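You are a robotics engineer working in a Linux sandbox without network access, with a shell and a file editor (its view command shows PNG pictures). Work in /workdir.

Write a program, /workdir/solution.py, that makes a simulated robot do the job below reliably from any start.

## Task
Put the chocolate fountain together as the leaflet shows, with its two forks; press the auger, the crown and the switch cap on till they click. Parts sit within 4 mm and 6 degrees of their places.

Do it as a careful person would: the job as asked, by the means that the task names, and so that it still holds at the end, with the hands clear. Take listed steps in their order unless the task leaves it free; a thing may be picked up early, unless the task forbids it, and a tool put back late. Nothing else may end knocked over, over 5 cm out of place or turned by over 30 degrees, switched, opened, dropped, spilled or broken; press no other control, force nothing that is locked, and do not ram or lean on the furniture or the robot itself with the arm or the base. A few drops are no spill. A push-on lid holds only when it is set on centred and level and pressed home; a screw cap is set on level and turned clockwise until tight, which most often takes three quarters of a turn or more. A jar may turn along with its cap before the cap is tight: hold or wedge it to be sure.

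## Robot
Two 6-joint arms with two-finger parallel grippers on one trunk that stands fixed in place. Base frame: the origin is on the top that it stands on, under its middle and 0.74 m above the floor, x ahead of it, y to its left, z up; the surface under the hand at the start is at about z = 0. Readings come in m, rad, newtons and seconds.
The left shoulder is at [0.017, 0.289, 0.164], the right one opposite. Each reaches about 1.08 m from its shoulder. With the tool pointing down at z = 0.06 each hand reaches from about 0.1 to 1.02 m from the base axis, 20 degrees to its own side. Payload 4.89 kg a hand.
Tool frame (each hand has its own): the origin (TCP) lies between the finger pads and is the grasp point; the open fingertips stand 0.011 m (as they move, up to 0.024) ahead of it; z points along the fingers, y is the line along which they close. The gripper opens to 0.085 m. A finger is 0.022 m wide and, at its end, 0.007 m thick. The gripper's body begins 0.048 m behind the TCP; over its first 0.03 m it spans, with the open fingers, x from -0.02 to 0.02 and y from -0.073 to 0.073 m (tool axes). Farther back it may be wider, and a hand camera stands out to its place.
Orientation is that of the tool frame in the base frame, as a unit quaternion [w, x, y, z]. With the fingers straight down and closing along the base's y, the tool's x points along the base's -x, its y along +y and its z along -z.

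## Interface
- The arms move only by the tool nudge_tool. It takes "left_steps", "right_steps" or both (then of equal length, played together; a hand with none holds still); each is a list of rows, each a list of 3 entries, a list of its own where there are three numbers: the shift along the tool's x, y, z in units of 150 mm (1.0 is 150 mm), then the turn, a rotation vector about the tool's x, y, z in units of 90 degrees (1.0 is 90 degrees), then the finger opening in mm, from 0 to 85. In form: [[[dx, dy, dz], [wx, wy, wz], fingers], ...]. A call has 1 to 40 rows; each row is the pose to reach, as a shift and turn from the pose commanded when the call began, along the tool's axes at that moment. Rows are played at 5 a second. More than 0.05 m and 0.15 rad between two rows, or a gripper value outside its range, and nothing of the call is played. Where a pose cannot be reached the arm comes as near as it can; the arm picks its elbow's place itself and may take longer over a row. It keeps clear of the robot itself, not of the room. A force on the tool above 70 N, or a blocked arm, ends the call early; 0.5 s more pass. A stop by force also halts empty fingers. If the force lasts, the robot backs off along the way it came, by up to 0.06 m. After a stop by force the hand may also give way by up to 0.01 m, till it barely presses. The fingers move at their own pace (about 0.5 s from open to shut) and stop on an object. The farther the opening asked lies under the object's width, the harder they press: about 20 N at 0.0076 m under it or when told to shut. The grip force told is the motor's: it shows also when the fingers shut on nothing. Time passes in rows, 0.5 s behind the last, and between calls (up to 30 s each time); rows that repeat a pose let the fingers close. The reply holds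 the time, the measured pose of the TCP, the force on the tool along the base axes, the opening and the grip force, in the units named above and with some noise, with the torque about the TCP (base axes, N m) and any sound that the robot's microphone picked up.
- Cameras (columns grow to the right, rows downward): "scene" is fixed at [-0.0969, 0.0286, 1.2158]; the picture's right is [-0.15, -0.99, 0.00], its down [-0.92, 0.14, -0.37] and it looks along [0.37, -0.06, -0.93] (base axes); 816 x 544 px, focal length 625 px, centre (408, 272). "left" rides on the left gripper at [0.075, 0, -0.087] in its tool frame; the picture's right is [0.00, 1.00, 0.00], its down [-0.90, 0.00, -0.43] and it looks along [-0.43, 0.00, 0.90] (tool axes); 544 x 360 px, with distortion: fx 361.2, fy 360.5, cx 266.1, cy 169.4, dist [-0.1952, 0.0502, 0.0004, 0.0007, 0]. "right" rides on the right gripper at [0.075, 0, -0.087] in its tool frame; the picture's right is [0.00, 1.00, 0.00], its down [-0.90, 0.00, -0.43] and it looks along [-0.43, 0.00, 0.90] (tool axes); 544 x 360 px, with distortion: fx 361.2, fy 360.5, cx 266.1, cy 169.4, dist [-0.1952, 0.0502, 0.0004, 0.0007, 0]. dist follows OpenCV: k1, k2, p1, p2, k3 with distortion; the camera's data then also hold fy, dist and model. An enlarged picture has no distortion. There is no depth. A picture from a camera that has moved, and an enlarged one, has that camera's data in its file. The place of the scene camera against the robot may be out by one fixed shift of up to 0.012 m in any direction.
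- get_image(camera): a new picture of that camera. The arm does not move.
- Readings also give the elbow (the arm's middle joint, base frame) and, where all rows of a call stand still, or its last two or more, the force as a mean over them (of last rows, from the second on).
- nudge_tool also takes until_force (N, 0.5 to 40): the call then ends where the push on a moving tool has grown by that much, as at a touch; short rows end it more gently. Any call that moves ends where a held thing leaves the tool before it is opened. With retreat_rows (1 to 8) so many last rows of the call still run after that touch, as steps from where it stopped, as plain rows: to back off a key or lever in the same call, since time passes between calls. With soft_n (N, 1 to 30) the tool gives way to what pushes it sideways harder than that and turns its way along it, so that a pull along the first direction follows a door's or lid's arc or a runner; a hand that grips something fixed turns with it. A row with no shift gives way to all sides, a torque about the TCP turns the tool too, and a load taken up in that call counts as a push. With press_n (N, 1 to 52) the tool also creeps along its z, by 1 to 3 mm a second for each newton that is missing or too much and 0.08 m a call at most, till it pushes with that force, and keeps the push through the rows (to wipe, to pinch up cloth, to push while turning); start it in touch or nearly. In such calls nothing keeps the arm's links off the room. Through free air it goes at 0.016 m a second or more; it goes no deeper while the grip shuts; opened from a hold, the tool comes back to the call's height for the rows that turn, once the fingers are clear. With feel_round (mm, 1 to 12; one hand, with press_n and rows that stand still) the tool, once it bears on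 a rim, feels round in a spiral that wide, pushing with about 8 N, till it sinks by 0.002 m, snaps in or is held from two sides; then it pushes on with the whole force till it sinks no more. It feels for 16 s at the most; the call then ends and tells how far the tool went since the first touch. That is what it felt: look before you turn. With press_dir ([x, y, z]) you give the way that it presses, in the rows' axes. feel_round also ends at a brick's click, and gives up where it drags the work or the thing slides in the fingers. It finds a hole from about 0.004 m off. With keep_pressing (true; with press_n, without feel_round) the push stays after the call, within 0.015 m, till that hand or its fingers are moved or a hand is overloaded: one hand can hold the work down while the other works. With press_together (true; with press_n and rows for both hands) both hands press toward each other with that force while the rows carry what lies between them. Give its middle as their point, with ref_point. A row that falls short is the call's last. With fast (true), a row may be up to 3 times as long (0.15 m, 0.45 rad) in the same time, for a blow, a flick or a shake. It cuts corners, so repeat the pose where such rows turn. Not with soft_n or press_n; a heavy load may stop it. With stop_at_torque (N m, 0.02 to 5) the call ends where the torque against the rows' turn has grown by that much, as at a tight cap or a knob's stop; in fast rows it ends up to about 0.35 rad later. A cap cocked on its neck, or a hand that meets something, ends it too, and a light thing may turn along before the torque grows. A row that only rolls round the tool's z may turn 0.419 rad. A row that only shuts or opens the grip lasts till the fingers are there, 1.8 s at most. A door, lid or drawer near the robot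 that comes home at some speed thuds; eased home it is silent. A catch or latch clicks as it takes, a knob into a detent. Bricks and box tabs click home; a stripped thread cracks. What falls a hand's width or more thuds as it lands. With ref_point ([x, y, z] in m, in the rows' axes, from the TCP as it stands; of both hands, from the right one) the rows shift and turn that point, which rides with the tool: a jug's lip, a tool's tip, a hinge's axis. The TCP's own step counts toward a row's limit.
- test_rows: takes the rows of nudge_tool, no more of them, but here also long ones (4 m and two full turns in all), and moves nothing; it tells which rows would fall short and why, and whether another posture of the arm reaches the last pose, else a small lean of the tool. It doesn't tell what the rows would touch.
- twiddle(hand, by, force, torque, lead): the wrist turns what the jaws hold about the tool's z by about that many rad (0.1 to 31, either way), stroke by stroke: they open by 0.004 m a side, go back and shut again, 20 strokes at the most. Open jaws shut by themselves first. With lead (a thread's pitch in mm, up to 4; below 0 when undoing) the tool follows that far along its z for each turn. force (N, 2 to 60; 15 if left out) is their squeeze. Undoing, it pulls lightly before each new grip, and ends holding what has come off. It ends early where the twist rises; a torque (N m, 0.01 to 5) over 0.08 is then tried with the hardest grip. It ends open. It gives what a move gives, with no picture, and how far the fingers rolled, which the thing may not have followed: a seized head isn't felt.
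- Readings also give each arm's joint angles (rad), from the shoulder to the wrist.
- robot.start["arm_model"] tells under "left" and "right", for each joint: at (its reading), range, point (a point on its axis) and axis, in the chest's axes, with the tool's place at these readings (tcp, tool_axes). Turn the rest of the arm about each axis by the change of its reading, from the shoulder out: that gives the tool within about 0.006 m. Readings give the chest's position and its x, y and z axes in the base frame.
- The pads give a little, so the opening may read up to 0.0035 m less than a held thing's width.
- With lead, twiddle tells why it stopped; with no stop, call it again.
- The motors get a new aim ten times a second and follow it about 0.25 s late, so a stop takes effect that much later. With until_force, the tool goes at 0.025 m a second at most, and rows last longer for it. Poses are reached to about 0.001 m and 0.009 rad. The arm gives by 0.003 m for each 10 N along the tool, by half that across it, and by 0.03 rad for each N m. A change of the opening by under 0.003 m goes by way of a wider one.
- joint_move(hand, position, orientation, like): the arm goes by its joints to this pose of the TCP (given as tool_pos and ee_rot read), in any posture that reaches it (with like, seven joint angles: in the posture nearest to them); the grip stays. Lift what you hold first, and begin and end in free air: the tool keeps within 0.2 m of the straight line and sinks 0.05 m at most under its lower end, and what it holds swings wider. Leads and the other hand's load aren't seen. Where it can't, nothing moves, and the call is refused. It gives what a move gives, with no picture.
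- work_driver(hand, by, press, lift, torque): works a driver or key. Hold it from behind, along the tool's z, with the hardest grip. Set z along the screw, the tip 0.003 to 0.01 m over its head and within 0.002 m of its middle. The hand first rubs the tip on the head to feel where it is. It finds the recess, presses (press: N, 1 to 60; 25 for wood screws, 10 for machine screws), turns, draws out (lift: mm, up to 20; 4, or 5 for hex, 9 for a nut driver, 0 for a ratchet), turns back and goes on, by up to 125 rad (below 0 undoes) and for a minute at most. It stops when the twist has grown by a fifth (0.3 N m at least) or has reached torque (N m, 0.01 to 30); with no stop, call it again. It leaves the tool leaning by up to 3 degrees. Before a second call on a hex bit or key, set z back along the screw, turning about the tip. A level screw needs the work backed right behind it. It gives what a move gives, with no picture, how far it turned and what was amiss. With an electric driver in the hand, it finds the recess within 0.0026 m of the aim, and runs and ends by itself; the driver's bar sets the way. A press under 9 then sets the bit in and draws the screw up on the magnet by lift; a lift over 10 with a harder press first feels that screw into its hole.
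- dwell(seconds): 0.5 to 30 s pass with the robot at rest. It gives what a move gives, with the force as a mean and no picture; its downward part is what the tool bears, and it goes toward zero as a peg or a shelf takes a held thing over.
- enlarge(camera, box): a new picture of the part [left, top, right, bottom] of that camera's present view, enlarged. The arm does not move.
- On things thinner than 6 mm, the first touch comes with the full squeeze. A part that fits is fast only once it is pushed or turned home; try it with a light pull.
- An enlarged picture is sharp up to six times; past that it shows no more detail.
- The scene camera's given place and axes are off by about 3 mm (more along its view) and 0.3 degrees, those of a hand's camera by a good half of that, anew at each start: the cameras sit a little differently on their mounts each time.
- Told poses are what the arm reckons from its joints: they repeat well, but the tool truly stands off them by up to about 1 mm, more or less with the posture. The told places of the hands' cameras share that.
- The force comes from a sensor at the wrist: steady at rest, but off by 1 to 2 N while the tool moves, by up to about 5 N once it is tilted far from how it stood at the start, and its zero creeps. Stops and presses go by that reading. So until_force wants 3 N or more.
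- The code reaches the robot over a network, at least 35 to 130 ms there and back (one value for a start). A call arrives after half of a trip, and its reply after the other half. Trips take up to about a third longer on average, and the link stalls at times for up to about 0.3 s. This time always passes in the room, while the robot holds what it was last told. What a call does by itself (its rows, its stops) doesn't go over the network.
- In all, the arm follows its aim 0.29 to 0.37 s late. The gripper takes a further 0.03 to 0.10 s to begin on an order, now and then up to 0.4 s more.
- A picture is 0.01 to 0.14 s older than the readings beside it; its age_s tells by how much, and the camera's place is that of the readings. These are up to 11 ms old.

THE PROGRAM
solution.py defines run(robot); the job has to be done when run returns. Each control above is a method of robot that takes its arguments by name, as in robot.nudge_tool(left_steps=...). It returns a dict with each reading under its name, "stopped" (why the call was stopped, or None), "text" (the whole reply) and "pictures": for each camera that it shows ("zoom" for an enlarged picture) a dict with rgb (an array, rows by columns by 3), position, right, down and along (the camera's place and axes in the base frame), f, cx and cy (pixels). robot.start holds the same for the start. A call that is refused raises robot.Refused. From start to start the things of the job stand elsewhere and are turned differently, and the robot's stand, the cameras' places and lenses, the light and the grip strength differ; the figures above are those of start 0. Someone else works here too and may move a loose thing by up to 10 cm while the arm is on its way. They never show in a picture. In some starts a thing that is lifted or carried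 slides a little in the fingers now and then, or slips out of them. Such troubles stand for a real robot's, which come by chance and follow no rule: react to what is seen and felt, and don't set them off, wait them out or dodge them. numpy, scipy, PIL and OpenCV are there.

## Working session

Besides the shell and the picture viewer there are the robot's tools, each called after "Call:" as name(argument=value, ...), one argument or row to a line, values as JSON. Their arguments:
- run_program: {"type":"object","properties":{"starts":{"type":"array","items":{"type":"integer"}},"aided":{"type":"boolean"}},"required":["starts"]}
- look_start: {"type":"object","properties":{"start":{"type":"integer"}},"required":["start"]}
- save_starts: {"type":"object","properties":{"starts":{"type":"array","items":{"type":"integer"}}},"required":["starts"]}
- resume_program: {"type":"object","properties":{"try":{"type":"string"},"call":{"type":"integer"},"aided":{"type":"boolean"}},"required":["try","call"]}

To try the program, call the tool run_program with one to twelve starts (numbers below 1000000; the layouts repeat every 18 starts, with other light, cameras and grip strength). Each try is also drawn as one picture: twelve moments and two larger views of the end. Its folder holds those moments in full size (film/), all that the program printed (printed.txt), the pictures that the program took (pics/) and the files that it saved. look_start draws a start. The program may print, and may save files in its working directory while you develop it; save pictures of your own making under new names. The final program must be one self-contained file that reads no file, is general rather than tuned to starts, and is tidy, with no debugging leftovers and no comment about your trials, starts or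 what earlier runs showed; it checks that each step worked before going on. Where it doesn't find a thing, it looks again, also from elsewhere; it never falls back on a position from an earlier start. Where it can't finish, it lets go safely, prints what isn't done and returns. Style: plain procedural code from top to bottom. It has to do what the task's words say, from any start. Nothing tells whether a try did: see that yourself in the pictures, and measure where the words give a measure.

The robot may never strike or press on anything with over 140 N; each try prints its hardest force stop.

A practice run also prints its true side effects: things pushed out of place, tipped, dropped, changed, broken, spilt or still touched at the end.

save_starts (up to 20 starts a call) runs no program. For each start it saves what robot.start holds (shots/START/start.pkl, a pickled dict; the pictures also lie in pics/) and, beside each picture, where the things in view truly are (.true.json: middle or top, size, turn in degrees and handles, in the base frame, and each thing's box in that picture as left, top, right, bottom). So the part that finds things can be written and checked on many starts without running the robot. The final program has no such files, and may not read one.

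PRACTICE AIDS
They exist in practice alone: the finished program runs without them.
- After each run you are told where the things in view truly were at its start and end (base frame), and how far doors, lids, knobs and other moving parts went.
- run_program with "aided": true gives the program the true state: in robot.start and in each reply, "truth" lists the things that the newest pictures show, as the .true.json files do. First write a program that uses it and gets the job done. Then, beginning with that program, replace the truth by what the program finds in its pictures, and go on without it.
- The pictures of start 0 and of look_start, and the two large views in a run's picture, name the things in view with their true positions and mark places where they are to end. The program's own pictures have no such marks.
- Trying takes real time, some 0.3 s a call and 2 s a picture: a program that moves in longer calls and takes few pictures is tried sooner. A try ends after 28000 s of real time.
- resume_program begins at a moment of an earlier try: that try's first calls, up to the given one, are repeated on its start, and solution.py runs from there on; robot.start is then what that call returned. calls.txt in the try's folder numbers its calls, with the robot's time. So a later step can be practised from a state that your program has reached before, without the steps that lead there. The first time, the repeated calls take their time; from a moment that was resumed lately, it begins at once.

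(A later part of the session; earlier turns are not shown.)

```bash
cd /workdir && ls runs | tail -15 && ls runs/027_start160 && sed -n '/green fork/,$p' runs/027_start160/log.txt | grep -n "" | sed -n '1,1p' >/dev/null; awk '$1>=296 && $1<=510' runs/027_start160/log.txt | cut -c1-230 | head -260
```

```text
026_start149
026_start150
026_start151
027_start152
027_start153
027_start154
027_start155
027_start156
027_start157
027_start158
027_start159
027_start160
027_start161
027_start166
027_start167
calls.txt
d001_survey_.pkl
d002_calibrate_left.pkl
d003_calibrate_right.pkl
d004_examine_cap.pkl
d005_next_plan_cap.pkl
d006_check_grip_left.pkl
d007_take_.pkl
d008_check_grip_left.pkl
d009_seat_seen_cap.pkl
d010_seen_seated_left_cap.pkl
d011_examine_basin.pkl
d012_next_plan_basin.pkl
d013_check_grip_left.pkl
d014_take_.pkl
d015_check_grip_left.pkl
d016_seat_seen_basin.pkl
d017_seen_seated_left_basin.pkl
d018_examine_auger.pkl
d019_next_plan_auger.pkl
d020_check_grip_left.pkl
d021_take_.pkl
d022_check_grip_left.pkl
d023_seat_seen_auger.pkl
d024_seen_seated_left_auger.pkl
d025_examine_tower.pkl
d026_next_plan_tower.pkl
d027_check_grip_left.pkl
d028_take_.pkl
d029_check_grip_left.pkl
d030_seat_seen_tower.pkl
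d031_seen_seated_left_tower.pkl
d032_examine_large_tier.pkl
d033_next_plan_large_tier.pkl
d034_check_grip_right.pkl
d035_take_.pkl
d036_check_grip_right.pkl
d037_seat_seen_large_tier.pkl
d038_seen_seated_right_large_tier.pkl
d039_examine_middle_tier.pkl
d040_next_plan_middle_tier.pkl
d041_check_grip_left.pkl
d042_take_.pkl
d043_check_grip_left.pkl
d044_seat_seen_middle_tier.pkl
d045_seen_seated_left_middle_tier.pkl
d046_examine_small_tier.pkl
d047_next_plan_small_tier.pkl
d048_check_grip_right.pkl
d049_take_.pkl
d050_check_grip_right.pkl
d051_seat_seen_small_tier.pkl
d052_seen_seated_right_small_tier.pkl
d053_examine_crown.pkl
d054_next_plan_crown.pkl
d055_check_grip_left.pkl
d056_take_.pkl
d057_check_grip_left.pkl
d058_seat_seen_crown.pkl
d059_seen_seated_left_crown.pkl
d060_examine_green_fork.pkl
d061_next_plan_green_fork.pkl
d062_check_grip_left.pkl
d063_take_.pkl
d064_carry_left.pkl
d065_find_base_again_.pkl
d066_examine_green_fork.pkl
d067_look_round_green_fork.pkl
d068_examine_green_fork.pkl
d069_next_plan_green_fork.pkl
d070_take_.pkl
d071_survey_.pkl
d072_examine_green_fork.pkl
d073_next_plan_green_fork.pkl
d074_take_.pkl
d075_examine_green_fork.pkl
d076_next_plan_green_fork.pkl
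d077_take_.pkl
d078_examine_green_fork.pkl
d079_next_plan_green_fork.pkl
d080_take_.pkl
d081_survey_.pkl
d082_examine_green_fork.pkl
d083_next_plan_green_fork.pkl
d084_check_grip_left.pkl
d085_take_.pkl
d086_check_grip_left.pkl
d087_examine_green_fork.pkl
d088_next_plan_green_fork.pkl
d089_check_grip_right.pkl
d090_take_.pkl
d091_check_grip_right.pkl
d092_seat_seen_green_fork.pkl
d093_seen_seated_right_green_fork.pkl
d094_examine_yellow_fork.pkl
d095_next_plan_yellow_fork.pkl
d096_check_grip_left.pkl
d097_take_.pkl
d098_check_grip_left.pkl
d099_seat_seen_yellow_fork.pkl
d100_seen_seated_left_yellow_fork.pkl
film
film.png
log.txt
pics
printed.txt
solution.py
 301  569   check_grip #62 True grip [  0.2   0.2 119.2] ty-0.2 tx-0.1 green fork q0.79 d[0.1 0.2 0. ] | green fork q0.74 d[-0.3  0.   0. ] 
 302  572  take #63 green fork True open 11.9/12.0 F36 green fork q0.67 d[0.2 0.1 0. ] | green fork q0.79 d[0.1 0.2 0. ] | green fork q0.74 d[-0.3  0.   0. ] 
 304  572    > {} [312.5 -72.6 214.1] F [ 0.  -0.6  0.2] o0.0 heard: thud, thud / stopped in row 9 (left hand): the held thing left the tool; the commanded pose is now the measured one
 304  574   travel  FAILED left stopped in row 9 (left hand): the held thing left the tool; the commanded pose is now the measured one 
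 304  574  carry #64 FAILED 
 306  577  empty_hand  EMPTY left 
 315  588  find_base_again #65 [332.4  39.6  15. ] t0.0 base q0.60 d[-0.1 -0.   0. ] (4s)
 321  599  examine #66 left green fork False mid [308.8 -68.1  87.7] t0.0: r0.11 q0.37 t1 
 332  616  look_round #67 green fork ['0.55 [ 305.3 -131.5   19.6] t88.3', '0.42 [ 273.  -108.5   20.9] t92.1', '0.28 [ 288.9 -120.1   20.8] t89.3', '0.24 [ 306.4 -132.6   19.7] t89.7'] 
 344  637  examine #68 right green fork True mid [ 306.5 -131.5   21. ] t90.0: r0.58 q0.77 t88, r0.58 q0.77 t88, r0.58 q0.77 t88, r0.59 q0.78 t88, r0.10 q0.25 t97, r0.13 q0.29 t90, r0.65 q0.77 t90, r0.65 q0.77 t90, r0.65 q0.77 t90
 344  637  next_plan #69 green fork: green fork right -3.0 tilt 90 goal [249.8 361.3  20.9] t90.0 (29s)
 352  680  take #70 green fork False open 20.7/9.0 F0 green fork q0.32 d[ 0.4 -0.1 -2.4] | green fork q0.29 d[-0.9 -1.3 -1.2] | green fork q0.76 d[-0.1  0.   0. ] 
 382  711  survey #71  
 382  711  find_parts  yellow fork [430, -290, 75] t0 0.62 
 394  729  examine #72 right green fork True mid [ 314.3 -122.2   21. ] t90.0: r0.66 q0.75 t88, r0.66 q0.75 t88, r0.66 q0.75 t88, r0.66 q0.75 t88, r0.05 q0.36 t4, r0.14 q0.34 t90, r0.62 q0.78 t88, r0.62 q0.79 t88, r0.62 q0.79 t88,
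 394  729  next_plan #73 green fork: green fork right -3.1 tilt -90 goal [249.8 361.3  20.9] t90.0 (25s)
 400  765   > {} [ 320.1 -124.8   48.8] F [-0.4  0.5  1.8] o0.0 stopped in row 3 (right hand): the held thing left the tool; the commanded pose is now the measured one
 402  769  take #74 green fork False open 20.7/9.0 F0 green fork q0.23 d[-0.  -0.9  0.1] | green fork q0.29 d[-0.6 -0.1  0.2] | green fork q0.70 d[-0.6  0.3  0. ] 
 414  786  examine #75 right green fork True mid [ 308.8 -128.8   21. ] t90.0: r0.63 q0.75 t90, r0.63 q0.74 t90, r0.63 q0.75 t90, r0.62 q0.75 t90, r0.28 q0.34 t89, r0.08 q0.33 t90, r0.60 q0.75 t90, r0.60 q0.75 t90, r0.60 q0.75 t90
 414  786  next_plan #76 green fork: green fork right -4.0 tilt -100 goal [ 548.2 -259.4    5.9] t90.0 (30s)
 422  836  take #77 green fork False open 22.8/11.4 F0 green fork q0.25 d[ 0.8  0.7 -1.2] | green fork q0.33 d[0.3 0.8 0. ] | green fork q0.71 d[0.1 0.2 0. ] 
 434  853  examine #78 right green fork True mid [ 317.2 -118.5   20.9] t90.0: r0.38 q0.45 t87, r0.62 q0.80 t89, r0.62 q0.80 t89, r0.62 q0.79 t88, r0.08 q0.24 t1, r0.14 q0.26 t87, r0.62 q0.81 t88, r0.62 q0.81 t88, r0.31 q0.32 t92,
 434  853  next_plan #79 green fork: green fork right -4.4 tilt 90 goal [ 650.1 -301.6    5.9] t90.0 (26s)
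 442  893  take #80 green fork False open 20.7/9.0 F0 green fork q0.29 d[0.2 0.2 0.6] | green fork q0.30 d[-1.   0.3  0.3] | green fork q0.74 d[-0.1 -0.   0. ] 
 472  924  survey #81  
 472  924  find_parts  yellow fork [429, -291, 75] t0 0.63 
 484  942  examine #82 right green fork True mid [ 312.3 -125.2   20.9] t90.0: r0.67 q0.77 t90, r0.53 q0.68 t87, r0.28 q0.26 t90, r0.60 q0.72 t89, r0.14 q0.40 t1, r0.21 q0.36 t97, r0.64 q0.79 t90, r0.64 q0.80 t90, r0.64 q0.79 t90,
 484  942  next_plan #83 green fork: green fork left -4.5 tilt 120 goal [471.7 298.8  20.9] t90.0 (27s)
 493  986   check_grip #84 True grip [-53.2  -0.6  -4.7] ty120.1 tx0.3 green fork q0.78 d[-0.7 -0.2  0.2] | green fork q0.79 d[-0.5 -0.   0.1] 
 494  988  take #85 green fork True open 8.8/9.0 F36 green fork q0.73 d[ 0.2 -0.   0. ] | green fork q0.78 d[-0.7 -0.2  0.2] | green fork q0.79 d[-0.5 -0.   0.1] 
 497  996   check_grip #86 True grip [-53.2  -0.8  -3.5] ty120.0 tx0.3 green fork q0.72 d[-0.6 -0.2 -1. ] | green fork q0.75 d[-0.7 -0.1 -1.2] | green fork q0.72 d[-0.7 -0.  -1.1] best green fork q0.73 d[-1.2 -0.2 -2.7] 
 501 1004   bear_down  4N left 6.1 at [0.4 0.1] F [ 1.3 -0.8 -0.4] stop ['heard: snap', 'heard: thud, thud'] 
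 505 1012  set_down  True [471.7 298.8  20.9] t90.0 
```

```bash
cd /workdir && cat src/70_grasp.py src/80_plan.py
```

```text
# ---------------------------------------------------------------------------
# Choosing grasps
# ---------------------------------------------------------------------------

# The bands that the pads may hold, as (radius, from height, to height) in mm.
BANDS = {"cap": [(13, 0, 14.7)], "basin": [(26.4, 4, 28)], "auger": [(4, 104, 125)],
         "tower": [(14.75, 100, 130), (17.25, 72, 100), (19.75, 42, 72)], "large tier": [(24.1, 18.3, 32)],
         "middle tier": [(21.7, 18.3, 32)], "small tier": [(19.2, 18.3, 32)],
         "crown": [(25, 22, 23), (18.7, 0, 11)], "fork": [(6, 84, 118), (5.7, 66, 88), (4.5, 44, 64)]}
BEST_TILT = {"basin": 20, "large tier": 40, "middle tier": 30, "small tier": 30}
SPARE = 0.012       # how much wider than a part the fingers open
SPINS = yawed(np.arange(0, 360, 10))
GROUND = ("table", "board", "base")
SHUNNED = []        # tool poses at which a grasp has failed
NO_WAY = {hand: [] for hand in SIDE}    # places to which each hand has found no way

# Grasps are kept that clear the ground by this much where the part stands, lies and is upside down.
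ANY = -np.inf
GROUND_NEEDS = np.array([(ANY, 7, ANY), (ANY, 4, ANY), (ANY, 2.5, ANY), (ANY, 1.7, ANY), (ANY, ANY, ANY),
                         (2.5, ANY, ANY), (4, ANY, ANY), (7, ANY, ANY), (-0.5, 2.2, ANY), (2.2, 2.2, ANY),
                         (4, 4, ANY), (ANY, 2.2, 2.2)]) * MM


def over_ground(name, balls, lean):
    """How high sets of balls in a part's frame are over the ground when the part rests at a lean."""
    upward = turn([0, np.radians(lean), 0])[:, 2]
    return ((balls[..., :3] - height(name) / 2 * UP) @ upward - balls[..., 3]).min(1) + resting_height(name, lean)


@lru_cache(None)
def grasps(name):
    """Ways to hold a part, the best first: their merits, widths and the tool's poses in the part's frame."""
    found, small = [], half_size(name) < 0.03
    for band, (r, low, high) in enumerate(np.array(BANDS[PIECES[name][0][0]]) * MM):
        tip, touch = tip_reach(2 * r), np.linspace(low, high, 15)[:, None] * UP
        aims = np.array([(x, 0, -depth) for x in range(-8 - 2 * small, 9 + 2 * small)
                         for depth in (*range(2, 10), *range(10, 24, 2))]) * MM + tip * UP
        for tilt in range(-160, 161, 10) if small else range(-130, 131, 10):
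            axes = TOOL_DOWN @ turn([0, np.radians(tilt), 0])
            places = (low + high) / 2 * UP - aims @ axes.T
            x, _, z = ((touch - places[:, None]) @ axes).transpose(2, 0, 1)
            inside = np.minimum(0.011 - abs(x), np.minimum(tip - z, z - tip + 0.035))
            balls = placed(hand_balls(round(2 * r + 0.005, 3)), (places, np.broadcast_to(axes, (len(places), 3, 3))))
            gaps = gap_to({name: (NOWHERE, EYE)}, balls)
            merits = (np.minimum((inside > MM).mean(1) * (high - low), 0.022) / 0.012
                      + np.minimum(inside.max(1), 0.007) / 0.005 + aims[:, 2] / 0.1 - abs(aims[:, 0]) / 0.04
                      + np.minimum(gaps / 0.002 - 1.2, 0) - abs(tilt - BEST_TILT.get(name, 0)) / 60 - 0.3 * band)
            merits[(gaps < 1.4 * MM) | (inside.max(1) < min(4 * MM, r / 2 + 0.1 * MM))] = -np.inf
            lows = np.stack([over_ground(name, balls * [np.sign(tilt + 1), 1, 1, 1], lean)
                             for lean in steady_leans(name)], -1)
            clear = np.all(lows > GROUND_NEEDS[:, None], -1)
            if small and 80 <= abs(tilt) <= 110:
                clear = np.r_[clear, clear[0] & (aims[:, 0] * [[1], [-1]] > 9.5 * MM)]
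            chosen = set(np.argmax(np.where(clear, merits, -np.inf), 1)[clear.any(1)])
            found += [(merits[k], 2 * r, places[k], axes) for k in chosen if np.isfinite(merits[k])]
    merits, widths, places, axes = (np.array(column) for column in zip(*sorted(found, key=lambda grasp: -grasp[0])))
    return merits, widths, (places, axes)


def round_about(pose, tool):
    """The tool's poses for a grasp at every bearing round a part."""
    level = unit(np.cross(UP, pose[1][:, 2]) + 1e-9 * EYE[1])
    axes = np.stack([np.cross(level, pose[1][:, 2]), level, pose[1][:, 2]], -1)
    return compose((pose[0], (axes if lean_of(pose) > 5 else pose[1]) @ SPINS), tool)


def lifted(pose, rise):
    return pose[0] + rise * UP, pose[1]


def ease(hands, poses, width, things, rise):
    """For each hand, how well it can come straight down to each pose and leave again; -inf if it can't."""
    joints = np.array([[solve_joints(hand, lifted(poses, up)) for up in (0, rise)] for hand in hands])
    solved = np.isfinite(joints).all((1, 3))
    corners = hand_balls(round(width, 3))[::5]
    usable = solved.any(0) & ((poses[0][:, 2:] + poses[1][:, 2] @ corners[:, :3].T - corners[:, 3]).min(1) > 0)
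    gaps = np.full(len(usable), 0.015)
    for up, opening in [(0, width)] + [(up, width + SPARE) for up in np.linspace(0, rise, 2 + int(rise / 0.025))]:
        balls = placed(hand_balls(round(opening, 3)), lifted(picked(poses, usable), up))
        gaps[usable] = np.minimum(gaps[usable], np.minimum(
            gap_to({name: things[name] for name in things if name not in GROUND}, balls, 0.015),
            2 * gap_to({name: things[name] for name in things if name in GROUND}, balls, 0.008)))
        usable &= gaps > 0.003
    merits = np.full(solved.shape, -np.inf)
    for hand, angles, good, own_merits in zip(hands, joints, solved & usable, merits):
        if good.any():
            room = np.min([np.minimum(arm_gap(hand, level[good]), gap_to_parked(hand, level[good]) - 0.015)
                           for level in angles], 0)
            margin = np.minimum(angles - JOINT_LOW, JOINT_HIGH - angles)[:, good].min((0, 2))
            space = np.log(gaps[good] / 0.015) + 1.5 * np.log(np.maximum(room, MM) / 0.05)
            posture = np.minimum(margin, 0.5) - 0.5 - 0.15 * abs(angles[0, good, 5])
            barred = sum(np.linalg.norm(poses[0][good] - place, axis=1) < 0.1 for place in NO_WAY[hand])
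            own_merits[good] = np.where(room > 0.018, space + posture - barred, -np.inf)
    for place, axes in SHUNNED:
        merits -= 2 * ((np.linalg.norm(poses[0] - place, axis=1) < 0.02) & (np.abs(poses[1] - axes).max((1, 2)) < 0.45))
    return merits


def access(name, pose, things, rise=0.06, wanted=True):
    """The ease of the wanted grasps on a part in some pose, by hand, grasp and bearing."""
    _, widths, tools = grasps(name)
    merits = np.full((len(SIDE), len(widths), len(SPINS)), -np.inf)
    for width in np.unique(widths):
        alike = np.flatnonzero((widths == width) & wanted)
        for some in (alike[first:first + 20] for first in range(0, len(alike), 20)):
            poses = joined(*(round_about(pose, picked(tools, k)) for k in some))
            merits[:, some] = ease(SIDE, poses, width, things, rise).reshape(len(SIDE), len(some), -1)
    return merits


def turning_cost(name):
    """What it costs in merit to turn a part about its axis; only a fork shows its bearing."""
    return 2.0 if "fork" in name else 0.1


def best_plan(name, takes, goal, puts):
    """The best way to bring a part from where it is to a goal, given its access at both."""
    merits, widths, tools = grasps(name)
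    totals = merits[:, None] + takes + np.maximum(puts, puts.max(2, keepdims=True) - turning_cost(name))
    hand, grasp, spin = np.unravel_index(np.argmax(totals), totals.shape)
    tool = picked(round_about(WORLD[name], picked(tools, grasp)), spin)
    return {"merit": totals.max(), "name": name, "hand": list(SIDE)[hand], "width": widths[grasp],
            "tool": compose(invert(WORLD[name]), tool), "goal": goal}


def free_spots(name, centre, things, kept_free=()):
    """A few level places with plenty of room and far from the table's edge, the better and nearer ones first."""
    size, board = half_size(name), WORLD["board"]
    spots = board[0] + grid(np.arange(-0.26, 0.25, 0.02), np.arange(-0.5, 0.51, 0.02), 0.03) @ board[1].T
    spots = spots[(abs(past_edge(spots)) > size + 0.005) & (spots[:, 1] > ARM_FOOT["right"][1] + size)]
    gaps = [distance_to(other, pose, spots) for other, pose in things.items() if other not in ("table", "board")]
    gaps += [np.linalg.norm((spots - point)[:, :2], axis=1) - 0.13 for point in (*ARM_FOOT.values(), *kept_free)]
    room = np.min(gaps, 0) - size
    merits = np.where(room > 0.012, np.minimum(room, 0.07), -np.inf)
    merits += 0.03 * (past_edge(spots) < 0) - 0.05 * np.linalg.norm(spots - centre, axis=1)
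    for _ in range(6):
        best = np.argmax(merits)
        if np.isfinite(merits[best]):
            yield spots[best]
        merits[np.linalg.norm(spots - spots[best], axis=1) < 0.12] = -np.inf


def resting_goals(name, spot):
    """The poses in which a part can be left at a spot, the upright one first."""
    axes = np.r_[[UP], axes_at(steady_leans(name)[1], 8)][("fork" in name):]
    return [picked(resting_poses(name, spot[None], axis), 0) for axis in axes]


# ---------------------------------------------------------------------------
# Choosing the next move
# ---------------------------------------------------------------------------

# The leaflet's steps: what each part goes onto, where on the base, its foot's height over the board once it is
# seated, and the height of what it has to pass over.
STEPS = {"cap": ("switch", SWITCH_AT, 0.0165, 0.026),
         "basin": ("motor", NOWHERE, 0.058, 0.081),
         "auger": ("motor", NOWHERE, 0.0705, 0.092),
         "tower": ("basin", NOWHERE, 0.062, 0.195),
         "large tier": ("tower", NOWHERE, 0.092, 0.195),
         "middle tier": ("tower", NOWHERE, 0.1215, 0.195),
         "small tier": ("tower", NOWHERE, 0.150, 0.195),
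         "crown": ("tower", NOWHERE, 0.1845, 0.195),
         "green fork": ("sleeve", SLEEVE_AT["green fork"], 0.013, 0.063),
         "yellow fork": ("sleeve", SLEEVE_AT["yellow fork"], 0.013, 0.063)}
CLICKING = ("cap", "auger", "crown")
HOVER = 0.016
EASY = -1.2         # a plan of this merit is taken without looking for a better one
DETOUR = 0.7        # what it costs in merit to put a part down on the way, and more each time
SHIFTED = []        # the parts that were put down on the way


def target_of(name):
    """The pose of what a part goes onto."""
    onto, at, _, _ = STEPS[name]
    return WORLD[onto] if onto in MOUNTED else compose(WORLD["base"], (at, EYE))


def seat_of(name):
    return target_of(name)[0] * [1, 1, 0] + (BOARD_TOP + STEPS[name][2]) * UP, EYE


def hover_rise(name):
    return STEPS[name][3] + HOVER - STEPS[name][2]


def possible(merits):
    """Which grasps can be reached at all."""
    return np.isfinite(merits).any((0, 2))


def best_of(plans):
    return max(plans, key=lambda plan: plan["merit"], default={"merit": -np.inf})


def straight_plan(name, things):
    """The best plan that takes a part to its seat; the less good grasps are tried only if need be."""
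    for wanted in (np.arange(len(grasps(name)[0])) < 16, True):
        takes = access(name, WORLD[name], things, wanted=wanted)
        plan = best_plan(name, takes, None, access(name, seat_of(name), things, hover_rise(name), possible(takes)))
        if plan["merit"] > 0.5:
            break
    return plan


def shifting_plan(name, things, kept_free=()):
    """The best plan that leaves a part at a free spot from where it can go straight to its seat."""
    takes, options = access(name, WORLD[name], things), []
    if possible(takes).any():
        at_seat = access(name, seat_of(name), things, hover_rise(name))
        for spot in free_spots(name, middle(name, WORLD[name]), things, kept_free):
            for goal in resting_goals(name, spot):
                there = access(name, goal, things, wanted=possible(takes) | possible(at_seat))
                plan, onward = best_plan(name, takes, goal, there), best_plan(name, there, None, at_seat)["merit"]
                worse, better = sorted([plan["merit"], onward])
                options.append(dict(plan, merit=0.8 * worse + 0.2 * better - DETOUR))
                if best_of(options)["merit"] > EASY + 0.5:
                    return best_of(options)
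    return best_of(options)


def take_merit(name, things):
    return np.max(grasps(name)[0][:, None] + access(name, WORLD[name], things))


def next_plan(name):
    """The plan to carry out now for a part: its goal is None if it leads to the seat.

    A part that can't go straight there is first put down in a better way, or a neighbour is moved aside."""
    centre, options = middle(name, WORLD[name]), [straight_plan(name, world_without(name))]
    if best_of(options)["merit"] < EASY:
        plan = shifting_plan(name, world_without(name))
        options.append(dict(plan, merit=plan["merit"] - DETOUR * SHIFTED.count(name)))
    apart = {other: np.linalg.norm(middle(other, WORLD[other]) - centre) - half_size(other)
             for other in loose_parts() if other in world_without(name)}
    for other in sorted(apart, key=lambda other: apart[other] + ("fork" in other)):
        if best_of(options)["merit"] < EASY - 1.5 and apart[other] < 0.15:
            freed = take_merit(name, world_without(name, other))
            if freed > take_merit(name, world_without(name)) + 0.7:
                plan = shifting_plan(other, world_without(other), [centre])
                options.append(dict(plan, merit=min(plan["merit"], freed - 2 * DETOUR)))
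    return best_of(options) if np.isfinite(best_of(options)["merit"]) else None
```

```bash
cd /workdir && cat src/90_work.py
```

```text
# ---------------------------------------------------------------------------
# Taking, carrying and letting go
# ---------------------------------------------------------------------------

SQUEEZE = 0.012     # how far under a part's width the fingers are asked to shut
TOUCH = 4           # newtons


def held_pose(hand):
    return compose(tool_now(hand), HELD[hand][1])


def tool_for(hand, goal):
    """The tool's pose that brings the held part to a goal by the least turn."""
    axes = held_pose(hand)[1]
    spin = goal[1] @ frame_along(axes[:, 2] @ goal[1]).T @ goal[1].T
    return compose((goal[0], spin @ axes), invert(HELD[hand][1]))


def holding(hand):
    return NOW[hand + "_opening"] > ASKED[hand] + 0.004 and NOW[hand + "_grasp_force"] > 4


def rise_clear(robot, hand):
    """Goes straight up till the hand and its load are clear of things, but not up against the robot itself."""
    here, rises = tool_now(hand), np.arange(0.03, 0.2, 0.01)
    joints = solve_joints(hand, (here[0] + rises[:, None] * UP, np.broadcast_to(here[1], (len(rises), 3, 3))))
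    joints = joints[np.logical_and.accumulate(np.isfinite(joints).all(1))]
    if len(joints):
        load = HELD.get(hand)
        own = np.minimum(arm_gap(hand, joints, load), gap_between_arms(hand, joints, joints_now(OTHER[hand]), load))
        allowed = np.logical_and.accumulate(own >= min(own[0], 0.025))
        merits = np.minimum(free_gap(hand, joints), TRAVEL_GAP) - 0.01 * rises[:len(joints)]
        slide(robot, hand, lifted(here, rises[np.argmax(merits[allowed])]), 0.008)


def come_over(robot, hand, tool, rise):
    """Travels to a place from where the hand can go straight down to a pose."""
    over = lifted(tool, rise)
    joints = solve_joints(hand, over)[0]
    return np.isfinite(joints).all() and travel(robot, hand, joints, then=line(over, tool, 0.02))


def bear_down(robot, hand, goal, force):
    """Goes down to somewhat below a pose, or till it bears with a force; gives the height left over the pose."""
    slide(robot, hand, lifted(goal, -0.006 - 0.0003 * force), 0.002, until_force=force)
    return tool_now(hand)[0][2] - goal[0][2]


def check_grip(hand, view, standing=False):
    """Measures how the part sits in the fingers, where it may have sunk or swung unless it still stands.

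    The further a fit lies from what was known, the better it has to be."""
    name, tool, pose = HELD[hand][0], tool_now(hand), held_pose(hand)
    pinch = pose[0] + pose[1][:, 2] * ((tool[0] + 0.014 * tool[1][:, 2] - pose[0]) @ pose[1][:, 2])
    starts = [(pose, 0.0)]
    for shift, swing in ((3 * MM, 5), (9 * MM, 18))[:1 if standing else 2]:
        wide = slack([shift, 0.3 * MM, shift], [0.3, swing], 0, tool[1])
        starts.append((climb(name, pose, [view], wide, [shift / 2, shift / 3, MM, 0.5 * MM], pinch)[0], 0.12))
    for sink, swing in [] if standing else product(np.arange(-6, 13, 3) * MM, np.radians(np.linspace(-7.5, 7.5, 7))):
        doubt = 0.03 + 3 * abs(sink) + 0.35 * abs(swing)
        starts.append((nudged(pose, np.r_[-sink * UP, swing * tool[1][:, 1]], pinch), doubt))
    near = slack([MM, MM, 0.1 * MM] if standing else [0.5 * MM, 0.5 * MM, 1.5 * MM]) + slack(0, [0.5, 0.7], 0, tool[1])
    fits = [(*fit(name, start, [view], near, pinch), doubt) for start, doubt in starts]
    pose, quality, _ = max(fits, key=lambda entry: entry[1] - entry[2])
    if max(entry[1] for entry in fits) > 0.27:
        HELD[hand] = name, compose(invert(tool), pose)
        return True
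    return quality == 0


def take(robot, plan):
    """Comes down on a part and grips it, provided that it still is where it was seen."""
    name, hand, width = plan["name"], plan["hand"], plan["width"]
    tool = compose(WORLD[name], plan["tool"])
    SHUNNED.append(tool)
    rise = max(extent(name, WORLD[name])[:, 2].max() + 0.045 - tool[0][2], 0.05)
    ASKED[hand] = width + SPARE
    if not (come_over(robot, hand, tool, rise) or come_over(robot, hand, tool, 0.045)):
        NO_WAY[hand].append(tool[0])
        return False
    view = close_up(robot, hand, extent(name, WORLD[name]), 0.012)
    pose, quality = fit(name, WORLD[name], [view], slack([MM, MM, 0]))
    if 0 < quality < 0.27:
        return False
    WORLD[name], tool = pose, compose(pose, plan["tool"])
    slide(robot, hand, lifted(tool, tool_now(hand)[0][2] - tool[0][2]))
    if not slide(robot, hand, tool, 0.005, until_force=6):
        set_fingers(robot, hand, width - SQUEEZE)
    if holding(hand) and abs(NOW[hand + "_opening"] - width + MM) < 0.004:
        place, axes = compose(invert(tool_now(hand)), WORLD.pop(name))
        HELD[hand] = name, (place * [1, 0, 1], frame_along(unit(axes[:, 2] * [1, 0, 1])))
        if check_grip(hand, close_up(robot, hand, extent(name, held_pose(hand)), 0.008), standing=True):
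            SHUNNED.pop()
            rise_clear(robot, hand)
            return True
        WORLD[name] = pose
        del HELD[hand]
    set_fingers(robot, hand, max(width, NOW[hand + "_opening"] - 0.004) + SPARE)
    rise_clear(robot, hand)
    return False


def carry(robot, hand, goal, rise):
    """Brings the held part over a goal, turned to where the hand has room."""
    name, grip = HELD[hand]
    puts = round_about(compose(tool_for(hand, goal), grip), invert(grip))
    merits = ease([hand], puts, NOW[hand + "_opening"] + MM, WORLD, rise)[0]
    merits -= 0.3 * np.nan_to_num(effort(hand, solve_joints(hand, lifted(puts, rise))))
    merits[0] += turning_cost(name)
    for best in np.argsort(-merits)[:5]:
        if np.isfinite(merits[best]) and holding(hand) and come_over(robot, hand, picked(puts, best), rise):
            return holding(hand)
    return False


def let_go(robot, hand):
    name, pose = HELD[hand][0], held_pose(hand)
    del HELD[hand]
    note(name, pose)
    LEADS[name] = [(1.0, WORLD[name])]
    opening = NOW[hand + "_opening"] + 0.002
    if lean_of(pose) > 45:
        # The fingers first give only a little, and fence a lying part in till it has stopped rolling.
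        set_fingers(robot, hand, opening + 0.002)
        NOW.update(robot.dwell(seconds=3))
    set_fingers(robot, hand, opening + SPARE)
    rise_clear(robot, hand)


def set_down(robot, hand, goal):
    """Leaves the held part at rest at a free place."""
    name = HELD[hand][0]
    if not carry(robot, hand, goal, 0.04):
        return False
    check_grip(hand, close_up(robot, hand, extent(name, held_pose(hand)), 0.008))
    tool = tool_for(hand, goal)
    settle(robot, hand, lifted(tool, 0.025))
    bear_down(robot, hand, lifted(tool, -0.008), TOUCH)
    if not holding(hand):
        return False
    let_go(robot, hand)
    SHIFTED.append(name)
    return True


def empty_hand(robot, hand):
    """Sets down what a hand still holds, or notes where to look for what has slipped out of it."""
    name, centre = HELD[hand][0], middle(HELD[hand][0], held_pose(hand))
    for spot in free_spots(name, centre, WORLD):
        for goal in resting_goals(name, spot):
            if holding(hand) and set_down(robot, hand, goal):
                return
    centre = middle(name, held_pose(hand))
    if holding(hand):
        bear_down(robot, hand, lifted(tool_now(hand), -centre[2]), TOUCH)
        let_go(robot, hand)
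        return
    del HELD[hand]
    set_fingers(robot, hand, ASKED[hand] + SQUEEZE)
    WORLD[name] = picked(resting_poses(name, centre[None], UP), 0)
    LEADS[name] = [(1.0, seat_of(name))] * bool(np.linalg.norm((centre - seat_of(name)[0])[:2]) < 0.02)
    rise_clear(robot, hand)


# ---------------------------------------------------------------------------
# Putting the parts on
# ---------------------------------------------------------------------------

CAUGHT = 0.0045     # a part that bears higher than this over its seat has caught on a rim
POKES = np.concatenate([axes_at(90, count) * ring * MM for ring, count in ((0, 1), (1.0, 6), (2.0, 10), (3.1, 14))])
SURVEY_SHIFTS = np.array([[0, 0, 0], [0.05, 0.06, -0.03], [-0.04, -0.05, -0.03]])


def clicked():
    return any("snap" in sound or "click" in sound for sound in HEARD)


def seat_seen(name, view):
    """A part's seat, going by where a picture shows what it goes onto."""
    onto, target = STEPS[name][0], target_of(name)
    searched = climb(onto, target, [view], slack([4 * MM, 4 * MM, 0]), [2 * MM, MM, 0.5 * MM])[0]
    fits = [fit(onto, start, [view], slack([0.8 * MM, 0.8 * MM, 0.6 * MM])) for start in (target, searched)]
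    found, quality = fits[1] if fits[1][1] > fits[0][1] + 0.06 else fits[0]
    return seat_of(name)[0] + (found[0] - target[0]) * [1, 1, 0] * (quality > 0.27), EYE


def felt(robot, hand):
    """The level part of the force on the resting tool."""
    NOW.update(robot.dwell(seconds=0.5))
    return np.array(NOW[hand + "_force"]) * [1, 1, 0]


def poke_round(robot, hand, goal, aim, left, free):
    """Tries places round an aim where the held part has caught, first those that it is pushed toward.

    Keeps near the goal.  Gives the first aim at which the part sinks further, and the height that is left there."""
    push = unit(felt(robot, hand) - free)
    for offset in POKES[np.argsort(np.linalg.norm(POKES, axis=1) - 0.45 * POKES @ push)]:
        poke = aim[0] + offset, aim[1]
        if np.linalg.norm(poke[0] - goal[0]) > 0.004:
            continue
        if offset.any():
            slide(robot, hand, lifted(tool_now(hand), 0.003))
            slide(robot, hand, lifted(poke, left + 0.003), until_force=TOUCH)
        reached = bear_down(robot, hand, poke, TOUCH)
        if reached < left - 0.003 or clicked() or not holding(hand):
            return poke, reached
    return None, left


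def insert(robot, hand, seat):
    """Lowers the held part onto its seat, and pushes it till it clicks if it is one that does."""
    name, goal = HELD[hand][0], tool_for(hand, seat)
    settle(robot, hand, lifted(goal, hover_rise(name) - 0.008))
    HEARD.clear()
    free = felt(robot, hand)
    aim, left = goal, bear_down(robot, hand, goal, TOUCH + 2 * (name == "tower"))
    while aim and left > CAUGHT and holding(hand) and not clicked():
        aim, left = poke_round(robot, hand, goal, aim, left, free)
    down = abs(left) <= CAUGHT and holding(hand)
    for force in (10, 20):
        if down and name in CLICKING and not clicked():
            bear_down(robot, hand, aim, force)
    return down or clicked()


def mount(robot, hand):
    """Lines the held part up with its seat and puts it on; follows the base where that has been pushed a little."""
    name, misses = HELD[hand][0], 0
    for _ in range(6):
        if misses == 3 or not carry(robot, hand, seat_of(name), hover_rise(name)):
            return False
        view = close_up(robot, hand, np.r_[extent(name, held_pose(hand)), extent(name, seat_of(name))], 0.008)
        if not check_grip(hand, view):
            return False
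        seat, pose = seat_seen(name, view), held_pose(hand)
        drift = seat[0] - seat_of(name)[0]
        if np.linalg.norm(drift) > 0.0025:
            move_base((WORLD["base"][0] + drift, WORLD["base"][1]))
        if np.linalg.norm(pose[0] - lifted(seat, hover_rise(name))[0]) < 0.005 and lean_of(pose) < 2.5:
            if insert(robot, hand, seat):
                return True
            misses += 1
            slide(robot, hand, lifted(tool_now(hand), seat[0][2] + hover_rise(name) - held_pose(hand)[0][2]), 0.005)
    return False


def on_seat(name, pose):
    off = middle(name, pose) - middle(name, seat_of(name))
    return np.linalg.norm(off[:2]) < 0.005 and abs(off[2]) < 0.0035 and lean_of(pose) < 5


def seen_seated(robot, hand, name):
    """Whether a picture shows a part on its seat, where it was let go; a fork may lean a little in its sleeve."""
    pose = WORLD[name][0] * [1, 1, 0] + seat_of(name)[0] * UP, EYE
    view = close_up(robot, hand, extent(name, pose), 0.01)
    if "fork" in name:
        pose = climb(name, pose, [view], slack([MM, MM, 0], 2), [2 * MM, MM, 0.5 * MM], pose[0])[0]
    pose, quality = fit(name, pose, [view], slack([0.8 * MM, 0.8 * MM, 0.5 * MM], 1))
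    return quality > (0.55 if "fork" in name else 0.27) and on_seat(name, pose)


def press_home(robot, name):
    """Presses a part that sits on its seat down with the fingertips."""
    opening = 0.04 if name == "crown" else 0.0
    tools = round_about(WORLD[name], ((height(name) + tip_reach(opening)) * UP, TOOL_DOWN))
    merits = ease(SIDE, lifted(tools, 0.006), opening, WORLD, 0.03)
    for best in np.argsort(-merits.ravel())[:5]:
        hand, tool = list(SIDE)[best // len(SPINS)], picked(tools, best % len(SPINS))
        ASKED[hand] = opening
        if np.isfinite(merits.flat[best]) and come_over(robot, hand, tool, 0.03):
            left = bear_down(robot, hand, tool, 30)
            rise_clear(robot, hand)
            return left < CAUGHT
    return False


def hands_for(name):
    """Both hands, first the one that is likely to take a part."""
    plan = straight_plan(name, world_without(name))
    hand = plan["hand"] if np.isfinite(plan["merit"]) else "left" if WORLD[name][0][1] > 0 else "right"
    return hand, OTHER[hand]


def follow_leads(robot, name):
    """Looks closely at the likeliest places of a part till it is found."""
    tried = []
    for _, pose in LEADS[name]:
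        if len(tried) < 3 and all(np.linalg.norm(middle(name, pose) - centre) > 0.02 for centre in tried):
            tried.append(middle(name, pose))
            note(name, pose)
            if examine(robot, hands_for(name), name):
                LEADS[name] = [(1.0, WORLD[name])]
                return True
    return False


def locate(robot, name):
    """Finds a part at close range, searching ever wider if it isn't where it was seen."""
    last = WORLD.get(name)
    if follow_leads(robot, name):
        return True
    for shift in SURVEY_SHIFTS:
        if last:
            WORLD[name] = last
            look_round(robot, name, on_things=shift.any())
            if follow_leads(robot, name):
                return True
        find_parts(loose_parts(), survey(robot, shift))
        if follow_leads(robot, name):
            return True
    return False


def look_again(robot, name):
    """Surveys the other loose parts anew, in case one of them has come to stand in the way."""
    find_parts([other for other in loose_parts() if other != name], survey(robot, SURVEY_SHIFTS[RANDOM.integers(3)]))


def put_on(robot, name):
    """Does one step of the leaflet, and tries again where something goes wrong."""
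    for attempt in range(18):
        if attempt % 3 == 2:
            look_again(robot, name)
        if not locate(robot, name):
            return False
        if on_seat(name, WORLD[name]) and (name not in CLICKING or press_home(robot, name)):
            return True
        plan = next_plan(name)
        if plan and plan["name"] != name:
            plan = locate(robot, plan["name"]) and name in WORLD and next_plan(name)
        if plan and take(robot, plan):
            hand = plan["hand"]
            if plan["goal"]:
                set_down(robot, hand, plan["goal"])
            elif mount(robot, hand):
                fast = name not in CLICKING or clicked()
                let_go(robot, hand)
                if seen_seated(robot, hand, name) and fast:
                    return True
            if hand in HELD:
                empty_hand(robot, hand)
                find_base_again(robot)
    return False


def look_at_room(robot):
    """Finds the base, what stands round it and the parts, and calibrates both cameras on the base."""
    for shift in SURVEY_SHIFTS:
        views = survey(robot, shift)
        for hand in SIDE:
            learn_wood(hand, views)
        if find_room(views):
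            find_parts(list(SURE), views)
            for hand in SIDE:
                calibrate(robot, hand)
            find_parts(list(SURE), views)
            return True
    return False


def assemble(robot):
    """Goes through the leaflet's steps in their order, as far as they succeed."""
    for name in STEPS:
        if not put_on(robot, name):
            return
        WORLD[name] = seat_of(name)
        MOUNTED.append(name)


def run(robot):
    NOW.update(robot.start)
    for hand in SIDE:
        ARM_FOOT[hand] = np.array(robot.start["arm_model"][hand]["point"][0]) + robot.start["chest position"] * UP
        LENS[hand] = {key: robot.start["pictures"][hand][key] for key in ("f", "fy", "cx", "cy", "dist")}
        ASKED[hand] = WIDE_OPEN
    WORLD.update({"table": (NOWHERE, EYE), "mast": (NOWHERE, EYE), "back wall": (0.69 * EYE[0], EYE),
                  "side wall": (0.54 * EYE[1], EYE)})
    try:
        if look_at_room(robot):
            assemble(robot)
    except (robot.Refused, ValueError) as error:
        print("Stopped early:", error)
    for hand in list(HELD):
        empty_hand(robot, hand)
    for hand in SIDE:
        park(robot, hand)
    missing = [name for name in STEPS if name not in MOUNTED]
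    print("Not put on: " + ", ".join(missing) if missing else "The fountain is put together.")
```

```bash
cd /workdir && ls runs/027_start160/pics | sed -n '1,400p' | awk -F_ '$1>=340 && $1<=450' | tr '\n' ' '; sed -n '345,356p;395,404p;415,424p' runs/027_start160/calls.txt | cut -c1-250
```

```text
341_zoom.json 341_zoom.png 349_left.json 349_left.png 352_left.json 352_left.png 356_left.json 356_left.png 359_zoom.json 359_zoom.png 362_zoom.json 362_zoom.png 367_right.json 367_right.png 370_right.json 370_right.png 373_right.json 373_right.png 377_zoom.json 377_zoom.png 380_zoom.json 380_zoom.png 383_zoom.json 383_zoom.png 386_zoom.json 386_zoom.png 390_zoom.json 390_zoom.png 399_left.json 399_left.png 402_left.json 402_left.png 405_left.json 405_left.png 408_left.json 408_left.png 414_right.json 414_right.png 418_right.json 418_right.png 421_right.json 421_right.png 424_right.json 424_right.png 429_zoom.json 429_zoom.png 432_zoom.json 432_zoom.png 435_zoom.json 435_zoom.png 438_zoom.json 438_zoom.png 442_zoom.json 442_zoom.png 450_zoom.json 450_zoom.png 345 666.8 s test_rows
346 669.8 s nudge_tool
347 669.8 s enlarge
348 671.0 s nudge_tool
349 673.9 s nudge_tool
350 675.5 s nudge_tool
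351 677.9 s nudge_tool
352 679.6 s nudge_tool
353 681.0 s nudge_tool
354 681.0 s test_rows
355 683.8 s nudge_tool
356 683.8 s get_image
395 755.5 s test_rows
396 760.6 s nudge_tool
397 760.7 s enlarge
398 761.9 s nudge_tool
399 764.8 s nudge_tool
400 766.0 s nudge_tool
401 767.6 s nudge_tool
402 769.4 s nudge_tool
403 770.6 s test_rows
404 772.5 s nudge_tool
415 816.0 s test_rows
416 824.8 s nudge_tool
417 824.9 s enlarge
418 826.0 s nudge_tool
419 829.2 s nudge_tool
420 830.7 s nudge_tool
421 833.1 s nudge_tool
422 835.6 s nudge_tool
423 837.2 s test_rows
424 838.9 s nudge_tool
```

```bash
cd /workdir && awk '$1>=344 && $1<=445' runs/027_start160/log.txt | cut -c1-250 | head -60; cat dev/hook.py | head -120; cat dev/mont.py
```

```text
 344  637  examine #68 right green fork True mid [ 306.5 -131.5   21. ] t90.0: r0.58 q0.77 t88, r0.58 q0.77 t88, r0.58 q0.77 t88, r0.59 q0.78 t88, r0.10 q0.25 t97, r0.13 q0.29 t90, r0.65 q0.77 t90, r0.65 q0.77 t90, r0.65 q0.77 t90, r0.65 q0.77 t90, r
 344  637  next_plan #69 green fork: green fork right -3.0 tilt 90 goal [249.8 361.3  20.9] t90.0 (29s)
 352  680  take #70 green fork False open 20.7/9.0 F0 green fork q0.32 d[ 0.4 -0.1 -2.4] | green fork q0.29 d[-0.9 -1.3 -1.2] | green fork q0.76 d[-0.1  0.   0. ] 
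 382  711  survey #71  
 382  711  find_parts  yellow fork [430, -290, 75] t0 0.62 
 394  729  examine #72 right green fork True mid [ 314.3 -122.2   21. ] t90.0: r0.66 q0.75 t88, r0.66 q0.75 t88, r0.66 q0.75 t88, r0.66 q0.75 t88, r0.05 q0.36 t4, r0.14 q0.34 t90, r0.62 q0.78 t88, r0.62 q0.79 t88, r0.62 q0.79 t88, r0.62 q0.79 t88, r0
 394  729  next_plan #73 green fork: green fork right -3.1 tilt -90 goal [249.8 361.3  20.9] t90.0 (25s)
 400  765   > {} [ 320.1 -124.8   48.8] F [-0.4  0.5  1.8] o0.0 stopped in row 3 (right hand): the held thing left the tool; the commanded pose is now the measured one
 402  769  take #74 green fork False open 20.7/9.0 F0 green fork q0.23 d[-0.  -0.9  0.1] | green fork q0.29 d[-0.6 -0.1  0.2] | green fork q0.70 d[-0.6  0.3  0. ] 
 414  786  examine #75 right green fork True mid [ 308.8 -128.8   21. ] t90.0: r0.63 q0.75 t90, r0.63 q0.74 t90, r0.63 q0.75 t90, r0.62 q0.75 t90, r0.28 q0.34 t89, r0.08 q0.33 t90, r0.60 q0.75 t90, r0.60 q0.75 t90, r0.60 q0.75 t90, r0.25 q0.35 t86, r
 414  786  next_plan #76 green fork: green fork right -4.0 tilt -100 goal [ 548.2 -259.4    5.9] t90.0 (30s)
 422  836  take #77 green fork False open 22.8/11.4 F0 green fork q0.25 d[ 0.8  0.7 -1.2] | green fork q0.33 d[0.3 0.8 0. ] | green fork q0.71 d[0.1 0.2 0. ] 
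 434  853  examine #78 right green fork True mid [ 317.2 -118.5   20.9] t90.0: r0.38 q0.45 t87, r0.62 q0.80 t89, r0.62 q0.80 t89, r0.62 q0.79 t88, r0.08 q0.24 t1, r0.14 q0.26 t87, r0.62 q0.81 t88, r0.62 q0.81 t88, r0.31 q0.32 t92, r0.11 q0.39 t87, r0
 434  853  next_plan #79 green fork: green fork right -4.4 tilt 90 goal [ 650.1 -301.6    5.9] t90.0 (26s)
 442  893  take #80 green fork False open 20.7/9.0 F0 green fork q0.29 d[0.2 0.2 0.6] | green fork q0.30 d[-1.   0.3  0.3] | green fork q0.74 d[-0.1 -0.   0. ] 


# ===== development tracing (not part of the final program) =====
import time as _time, pickle as _pickle, re as _re, traceback as _tb
np.set_printoptions(precision=1, suppress=True, linewidth=220)
_N = [0]; _D = [0]; _CALLS = [0]
_F = open('log.txt', 'w')
def _log(*a): print('%4d %4.0f' % (_CALLS[0], NOW.get('time_s', 0)) + ' ' * _D[0], *a, flush=True, file=_F)
def _p(pose): return '%s t%.1f' % ((np.array(pose[0]) * 1000).round(1), degrees_between(pose[1][:, 2], UP))
def _slim(v): return {k: v[k] for k in v if k not in ('cache', 'log', 'blocked')} | {'blocked': v['blocked'].astype(np.float16)}
def _state():
    return dict(WORLD=dict(WORLD), HELD=dict(HELD), NOW={k: v for k, v in NOW.items() if k != 'pictures'}, ASKED=dict(ASKED), BIAS={k: v.copy() for k, v in BIAS.items()},
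                MOUNT={k: v.copy() for k, v in MOUNT.items()}, WOOD=dict(WOOD), ARM_FOOT=dict(ARM_FOOT), LENS=dict(LENS))
_state0 = _state
def _state(): return dict(_state0(), LEADS=dict(LEADS), MOUNTED=list(MOUNTED), SHUNNED=list(SHUNNED), SHIFTED=list(SHIFTED), NO_WAY={k: list(v) for k, v in NO_WAY.items()})
_VIEWS = []
def _dump(tag, **data):
    _N[0] += 1
    with open('d%03d_%s.pkl' % (_N[0], tag.replace(' ', '_')), 'wb') as f: _pickle.dump(dict(state=data.pop('state', None) or _state(), **data), f)
    return _N[0]
def _wrap(fname, show, dump=False):
    inner = globals()[fname]
    def outer(*a, **k):
        n0 = len(_VIEWS); t = _time.process_time(); before = _state() if dump else None
        _D[0] += 1
        try: r = inner(*a, **k)
        finally: _D[0] -= 1
        try:
            text = show(r, *a, **k)
            if text is not None:
                tag = ''
                if dump:
                    names = [x for x in a if isinstance(x, str)]
                    tag = '#%d' % _dump(fname + '_' + '_'.join(names), before=before, views=[_slim(v) for v in (_VIEWS[n0:] or [x for x in a if isinstance(x, dict) and 'rgb' in x])], args=names)
                dt = _time.process_time() - t
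                _log(fname, tag, text, '(%.0fs)' % dt if dt > 3 else '')
        except Exception: _tb.print_exc()
        return r
    globals()[fname] = outer
_view_from = view_from
def view_from(hand, picture):
    v = _view_from(hand, picture); _VIEWS.append(_slim(v)); return v
_Q = []
_fit = fit
def fit(name, pose, *a, **k):
    r = _fit(name, pose, *a, **k); _Q.append('%s q%.2f d%s' % (name, r[1], ((r[0][0] - pose[0]) * 1000).round(1))); return r
def _qs(n):
    return ' | '.join(_Q[-n:])
def _grip(hand):
    p, A = HELD[hand][1]; return 'grip %s ty%.1f tx%.1f' % ((p * 1000).round(1), np.degrees(np.arctan2(A[0, 2], -A[2, 2])), np.degrees(np.arcsin(A[1, 2])))
_R = []
_refine = refine
def refine(*a):
    r = _refine(*a); _R.append('r%.2f q%.2f t%.0f' % (r[1], r[2], degrees_between(r[0][1][:, 2], UP))); return r
def _rs():
    s = ', '.join(_R); _R.clear(); return s
_wrap('survey', lambda r, *a, **k: '', True)
_wrap('find_parts', lambda r, names, *a: '; '.join('%s %s t%.0f %.2f' % (n, (middle(n, WORLD[n]) * 1000).round().astype(int).tolist(), lean_of(WORLD[n]), LEADS[n][0][0]) for n in names if n in WORLD))
_wrap('calibrate', lambda r, robot, hand: '%s mount %s bias %s base %s %s' % (hand, MOUNT[hand] * 1000, BIAS[hand] * 1000, _p(WORLD['base']), _qs(1)), True)
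_wrap('examine', lambda r, robot, hands, name: '%s %s %s mid %s: %s' % (hands[0], name, r, _p((middle(name, WORLD[name]), WORLD[name][1])), _rs()), True)
_wrap('look_round', lambda r, robot, name, on_things: '%s %s' % (name, ['%.2f %s' % (a, _p((middle(name, p), p[1]))) for a, p in LEADS[name][:4]]), True)
_wrap('find_base_again', lambda r, robot: '%s %s' % (_p(WORLD['base']), _qs(1)), True)
def _tilt(plan): A = plan['tool'][1]; return np.degrees(np.arctan2(A[2, 0], -A[2, 2]))
_wrap('next_plan', lambda r, name: '%s: %s' % (name, r and '%s %s %.1f tilt %.0f goal %s' % (r['name'], r['hand'], r['merit'], _tilt(r), r['goal'] and _p(r['goal']))), True)
_wrap('take', lambda r, robot, plan: '%s %s open %.1f/%.1f F%.0f %s' % (plan['name'], r, NOW[plan['hand'] + '_opening'] * 1000, plan['width'] * 1000, NOW[plan['hand'] + '_grasp_force'], _qs(3)), True)
_wrap('check_grip', lambda r, hand, view, standing=False: '%s %s %s' % (r, _grip(hand), _qs(2) if standing else ' | '.join(_Q[-52:-49]) + ' best ' + max(_Q[-49:], key=lambda s: s.split(' q')[1])), True)
_wrap('carry', lambda r, *a: None if r else 'FAILED', True)
_wrap('travel', lambda r, robot, hand, *a, **k: None if r else 'FAILED %s %s' % (hand, NOW['stopped']))
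_wrap('seat_seen', lambda r, name, view: 'seat %s off %s %s' % (_p(r), ((r[0] - seat_of(name)[0]) * 1000).round(1), _qs(2)), True)
_wrap('bear_down', lambda r, robot, hand, goal, force: '%dN left %.1f at %s F %s %s %s' % (force, r * 1000, ((tool_now(hand)[0] - goal[0]) * 1000).round(1)[:2], np.array(NOW[hand + '_force']), 'stop' if NOW['stopped'] else 'NOSTOP', HEARD))
_wrap('felt', lambda r, robot, hand: None)
_wrap('poke_round', lambda r, robot, hand, goal, aim, left, free: 'from %.1f to %.1f by %s free %s' % (left * 1000, r[1] * 1000, r[0] and ((r[0][0] - goal[0]) * 1000).round(1), free))
_wrap('insert', lambda r, robot, hand, seat: '%s off %s' % (r, ((held_pose(hand)[0] - seat[0]) * 1000).round(1) if hand in HELD else None))
_wrap('set_down', lambda r, robot, hand, goal: '%s %s' % (r, _p(goal)))
_wrap('empty_hand', lambda r, robot, hand: 'EMPTY %s' % hand)
_wrap('press_home', lambda r, robot, name: 'PRESS %s %s' % (name, r))
_wrap('seen_seated', lambda r, robot, hand, name: '%s %s %s' % (name, r, _qs(1)), True)
_wrap('put_on', lambda r, robot, name: '===== %s %s' % (name, r))
_KEYS = _re.compile(r'^(time_s|left|right|chest)')
class _Robot:
    def __init__(self, robot): self._r = robot; self.start = robot.start; self.Refused = robot.Refused
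    def __getattr__(self, name):
        def call(**k):
            try: r = getattr(self._r, name)(**k)
            except self._r.Refused as e:
                _log('REFUSED', name, e); raise
            _CALLS[0] += 1
            if name == 'test_rows' and 'fall short' in r['text']: _log('test_rows', r['text'][:200].replace('\n', ' '))
            if name in ('nudge_tool', 'dwell'):
                extra = ' / '.join(l for l in r['text'].split('\n') if l.strip() and not _KEYS.match(l))
                opts = {a: b for a, b in k.items() if 'steps' not in a and a != 'press_dir'}
                if (extra or r['stopped']) and not (k.get('until_force') in (4, 10, 20) and 'changed by as much' in extra and 'thud' not in extra):
                    h = 'left' if 'left_steps' in k else 'right'
                    _log('>', opts, (np.array(r[h + '_tool_pos']) * 1000).round(1), 'F', np.array(r[h + '_force']), 'o%.1f' % (r[h + '_opening'] * 1000), extra[:330])
            return r
        return call
_run = run
def run(robot):
    try: _run(_Robot(robot))
    except Exception:
        _log(_tb.format_exc()); raise
    _log('cpu %.0f s' % _time.process_time())
import cv2,sys,numpy as np
def mont(out,files,cols=2,rot=False,scale=1.0,label=True):
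    ims=[]
    for f in files:
        im=cv2.imread(f) if isinstance(f,str) else f
        if rot: im=im[::-1,::-1].copy()
        if scale!=1: im=cv2.resize(im,None,fx=scale,fy=scale,interpolation=cv2.INTER_CUBIC if scale>1 else cv2.INTER_AREA)
        if label and isinstance(f,str): cv2.putText(im,f.split('/')[-1],(3,14),0,0.5,(0,255,0),1)
        ims.append(im)
    H=max(i.shape[0] for i in ims);W=max(i.shape[1] for i in ims)
    rows=(len(ims)+cols-1)//cols
    M=np.zeros((rows*H,cols*W,3),np.uint8)
    for k,im in enumerate(ims): M[k//cols*H:k//cols*H+im.shape[0],k%cols*W:k%cols*W+im.shape[1]]=im
    cv2.imwrite(out,M)
if __name__=='__main__':
    mont(sys.argv[1],sys.argv[5:],int(sys.argv[2]),sys.argv[3]=='1',float(sys.argv[4]))
```

```bash
cd /workdir && P=runs/027_start160/pics; python3 dev/mont.py tmp/m.png 3 0 1.0 $P/349_left.png $P/352_left.png $P/356_left.png $P/399_left.png $P/402_left.png $P/405_left.png; ls $P | grep -E "^(34[0-9]|35[0-9]|39[5-9]|40[0-9])" | tr '\n' ' '
```

```text
341_zoom.json 341_zoom.png 349_left.json 349_left.png 352_left.json 352_left.png 356_left.json 356_left.png 359_zoom.json 359_zoom.png 399_left.json 399_left.png 402_left.json 402_left.png 405_left.json 405_left.png 408_left.json 408_left.png 
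```

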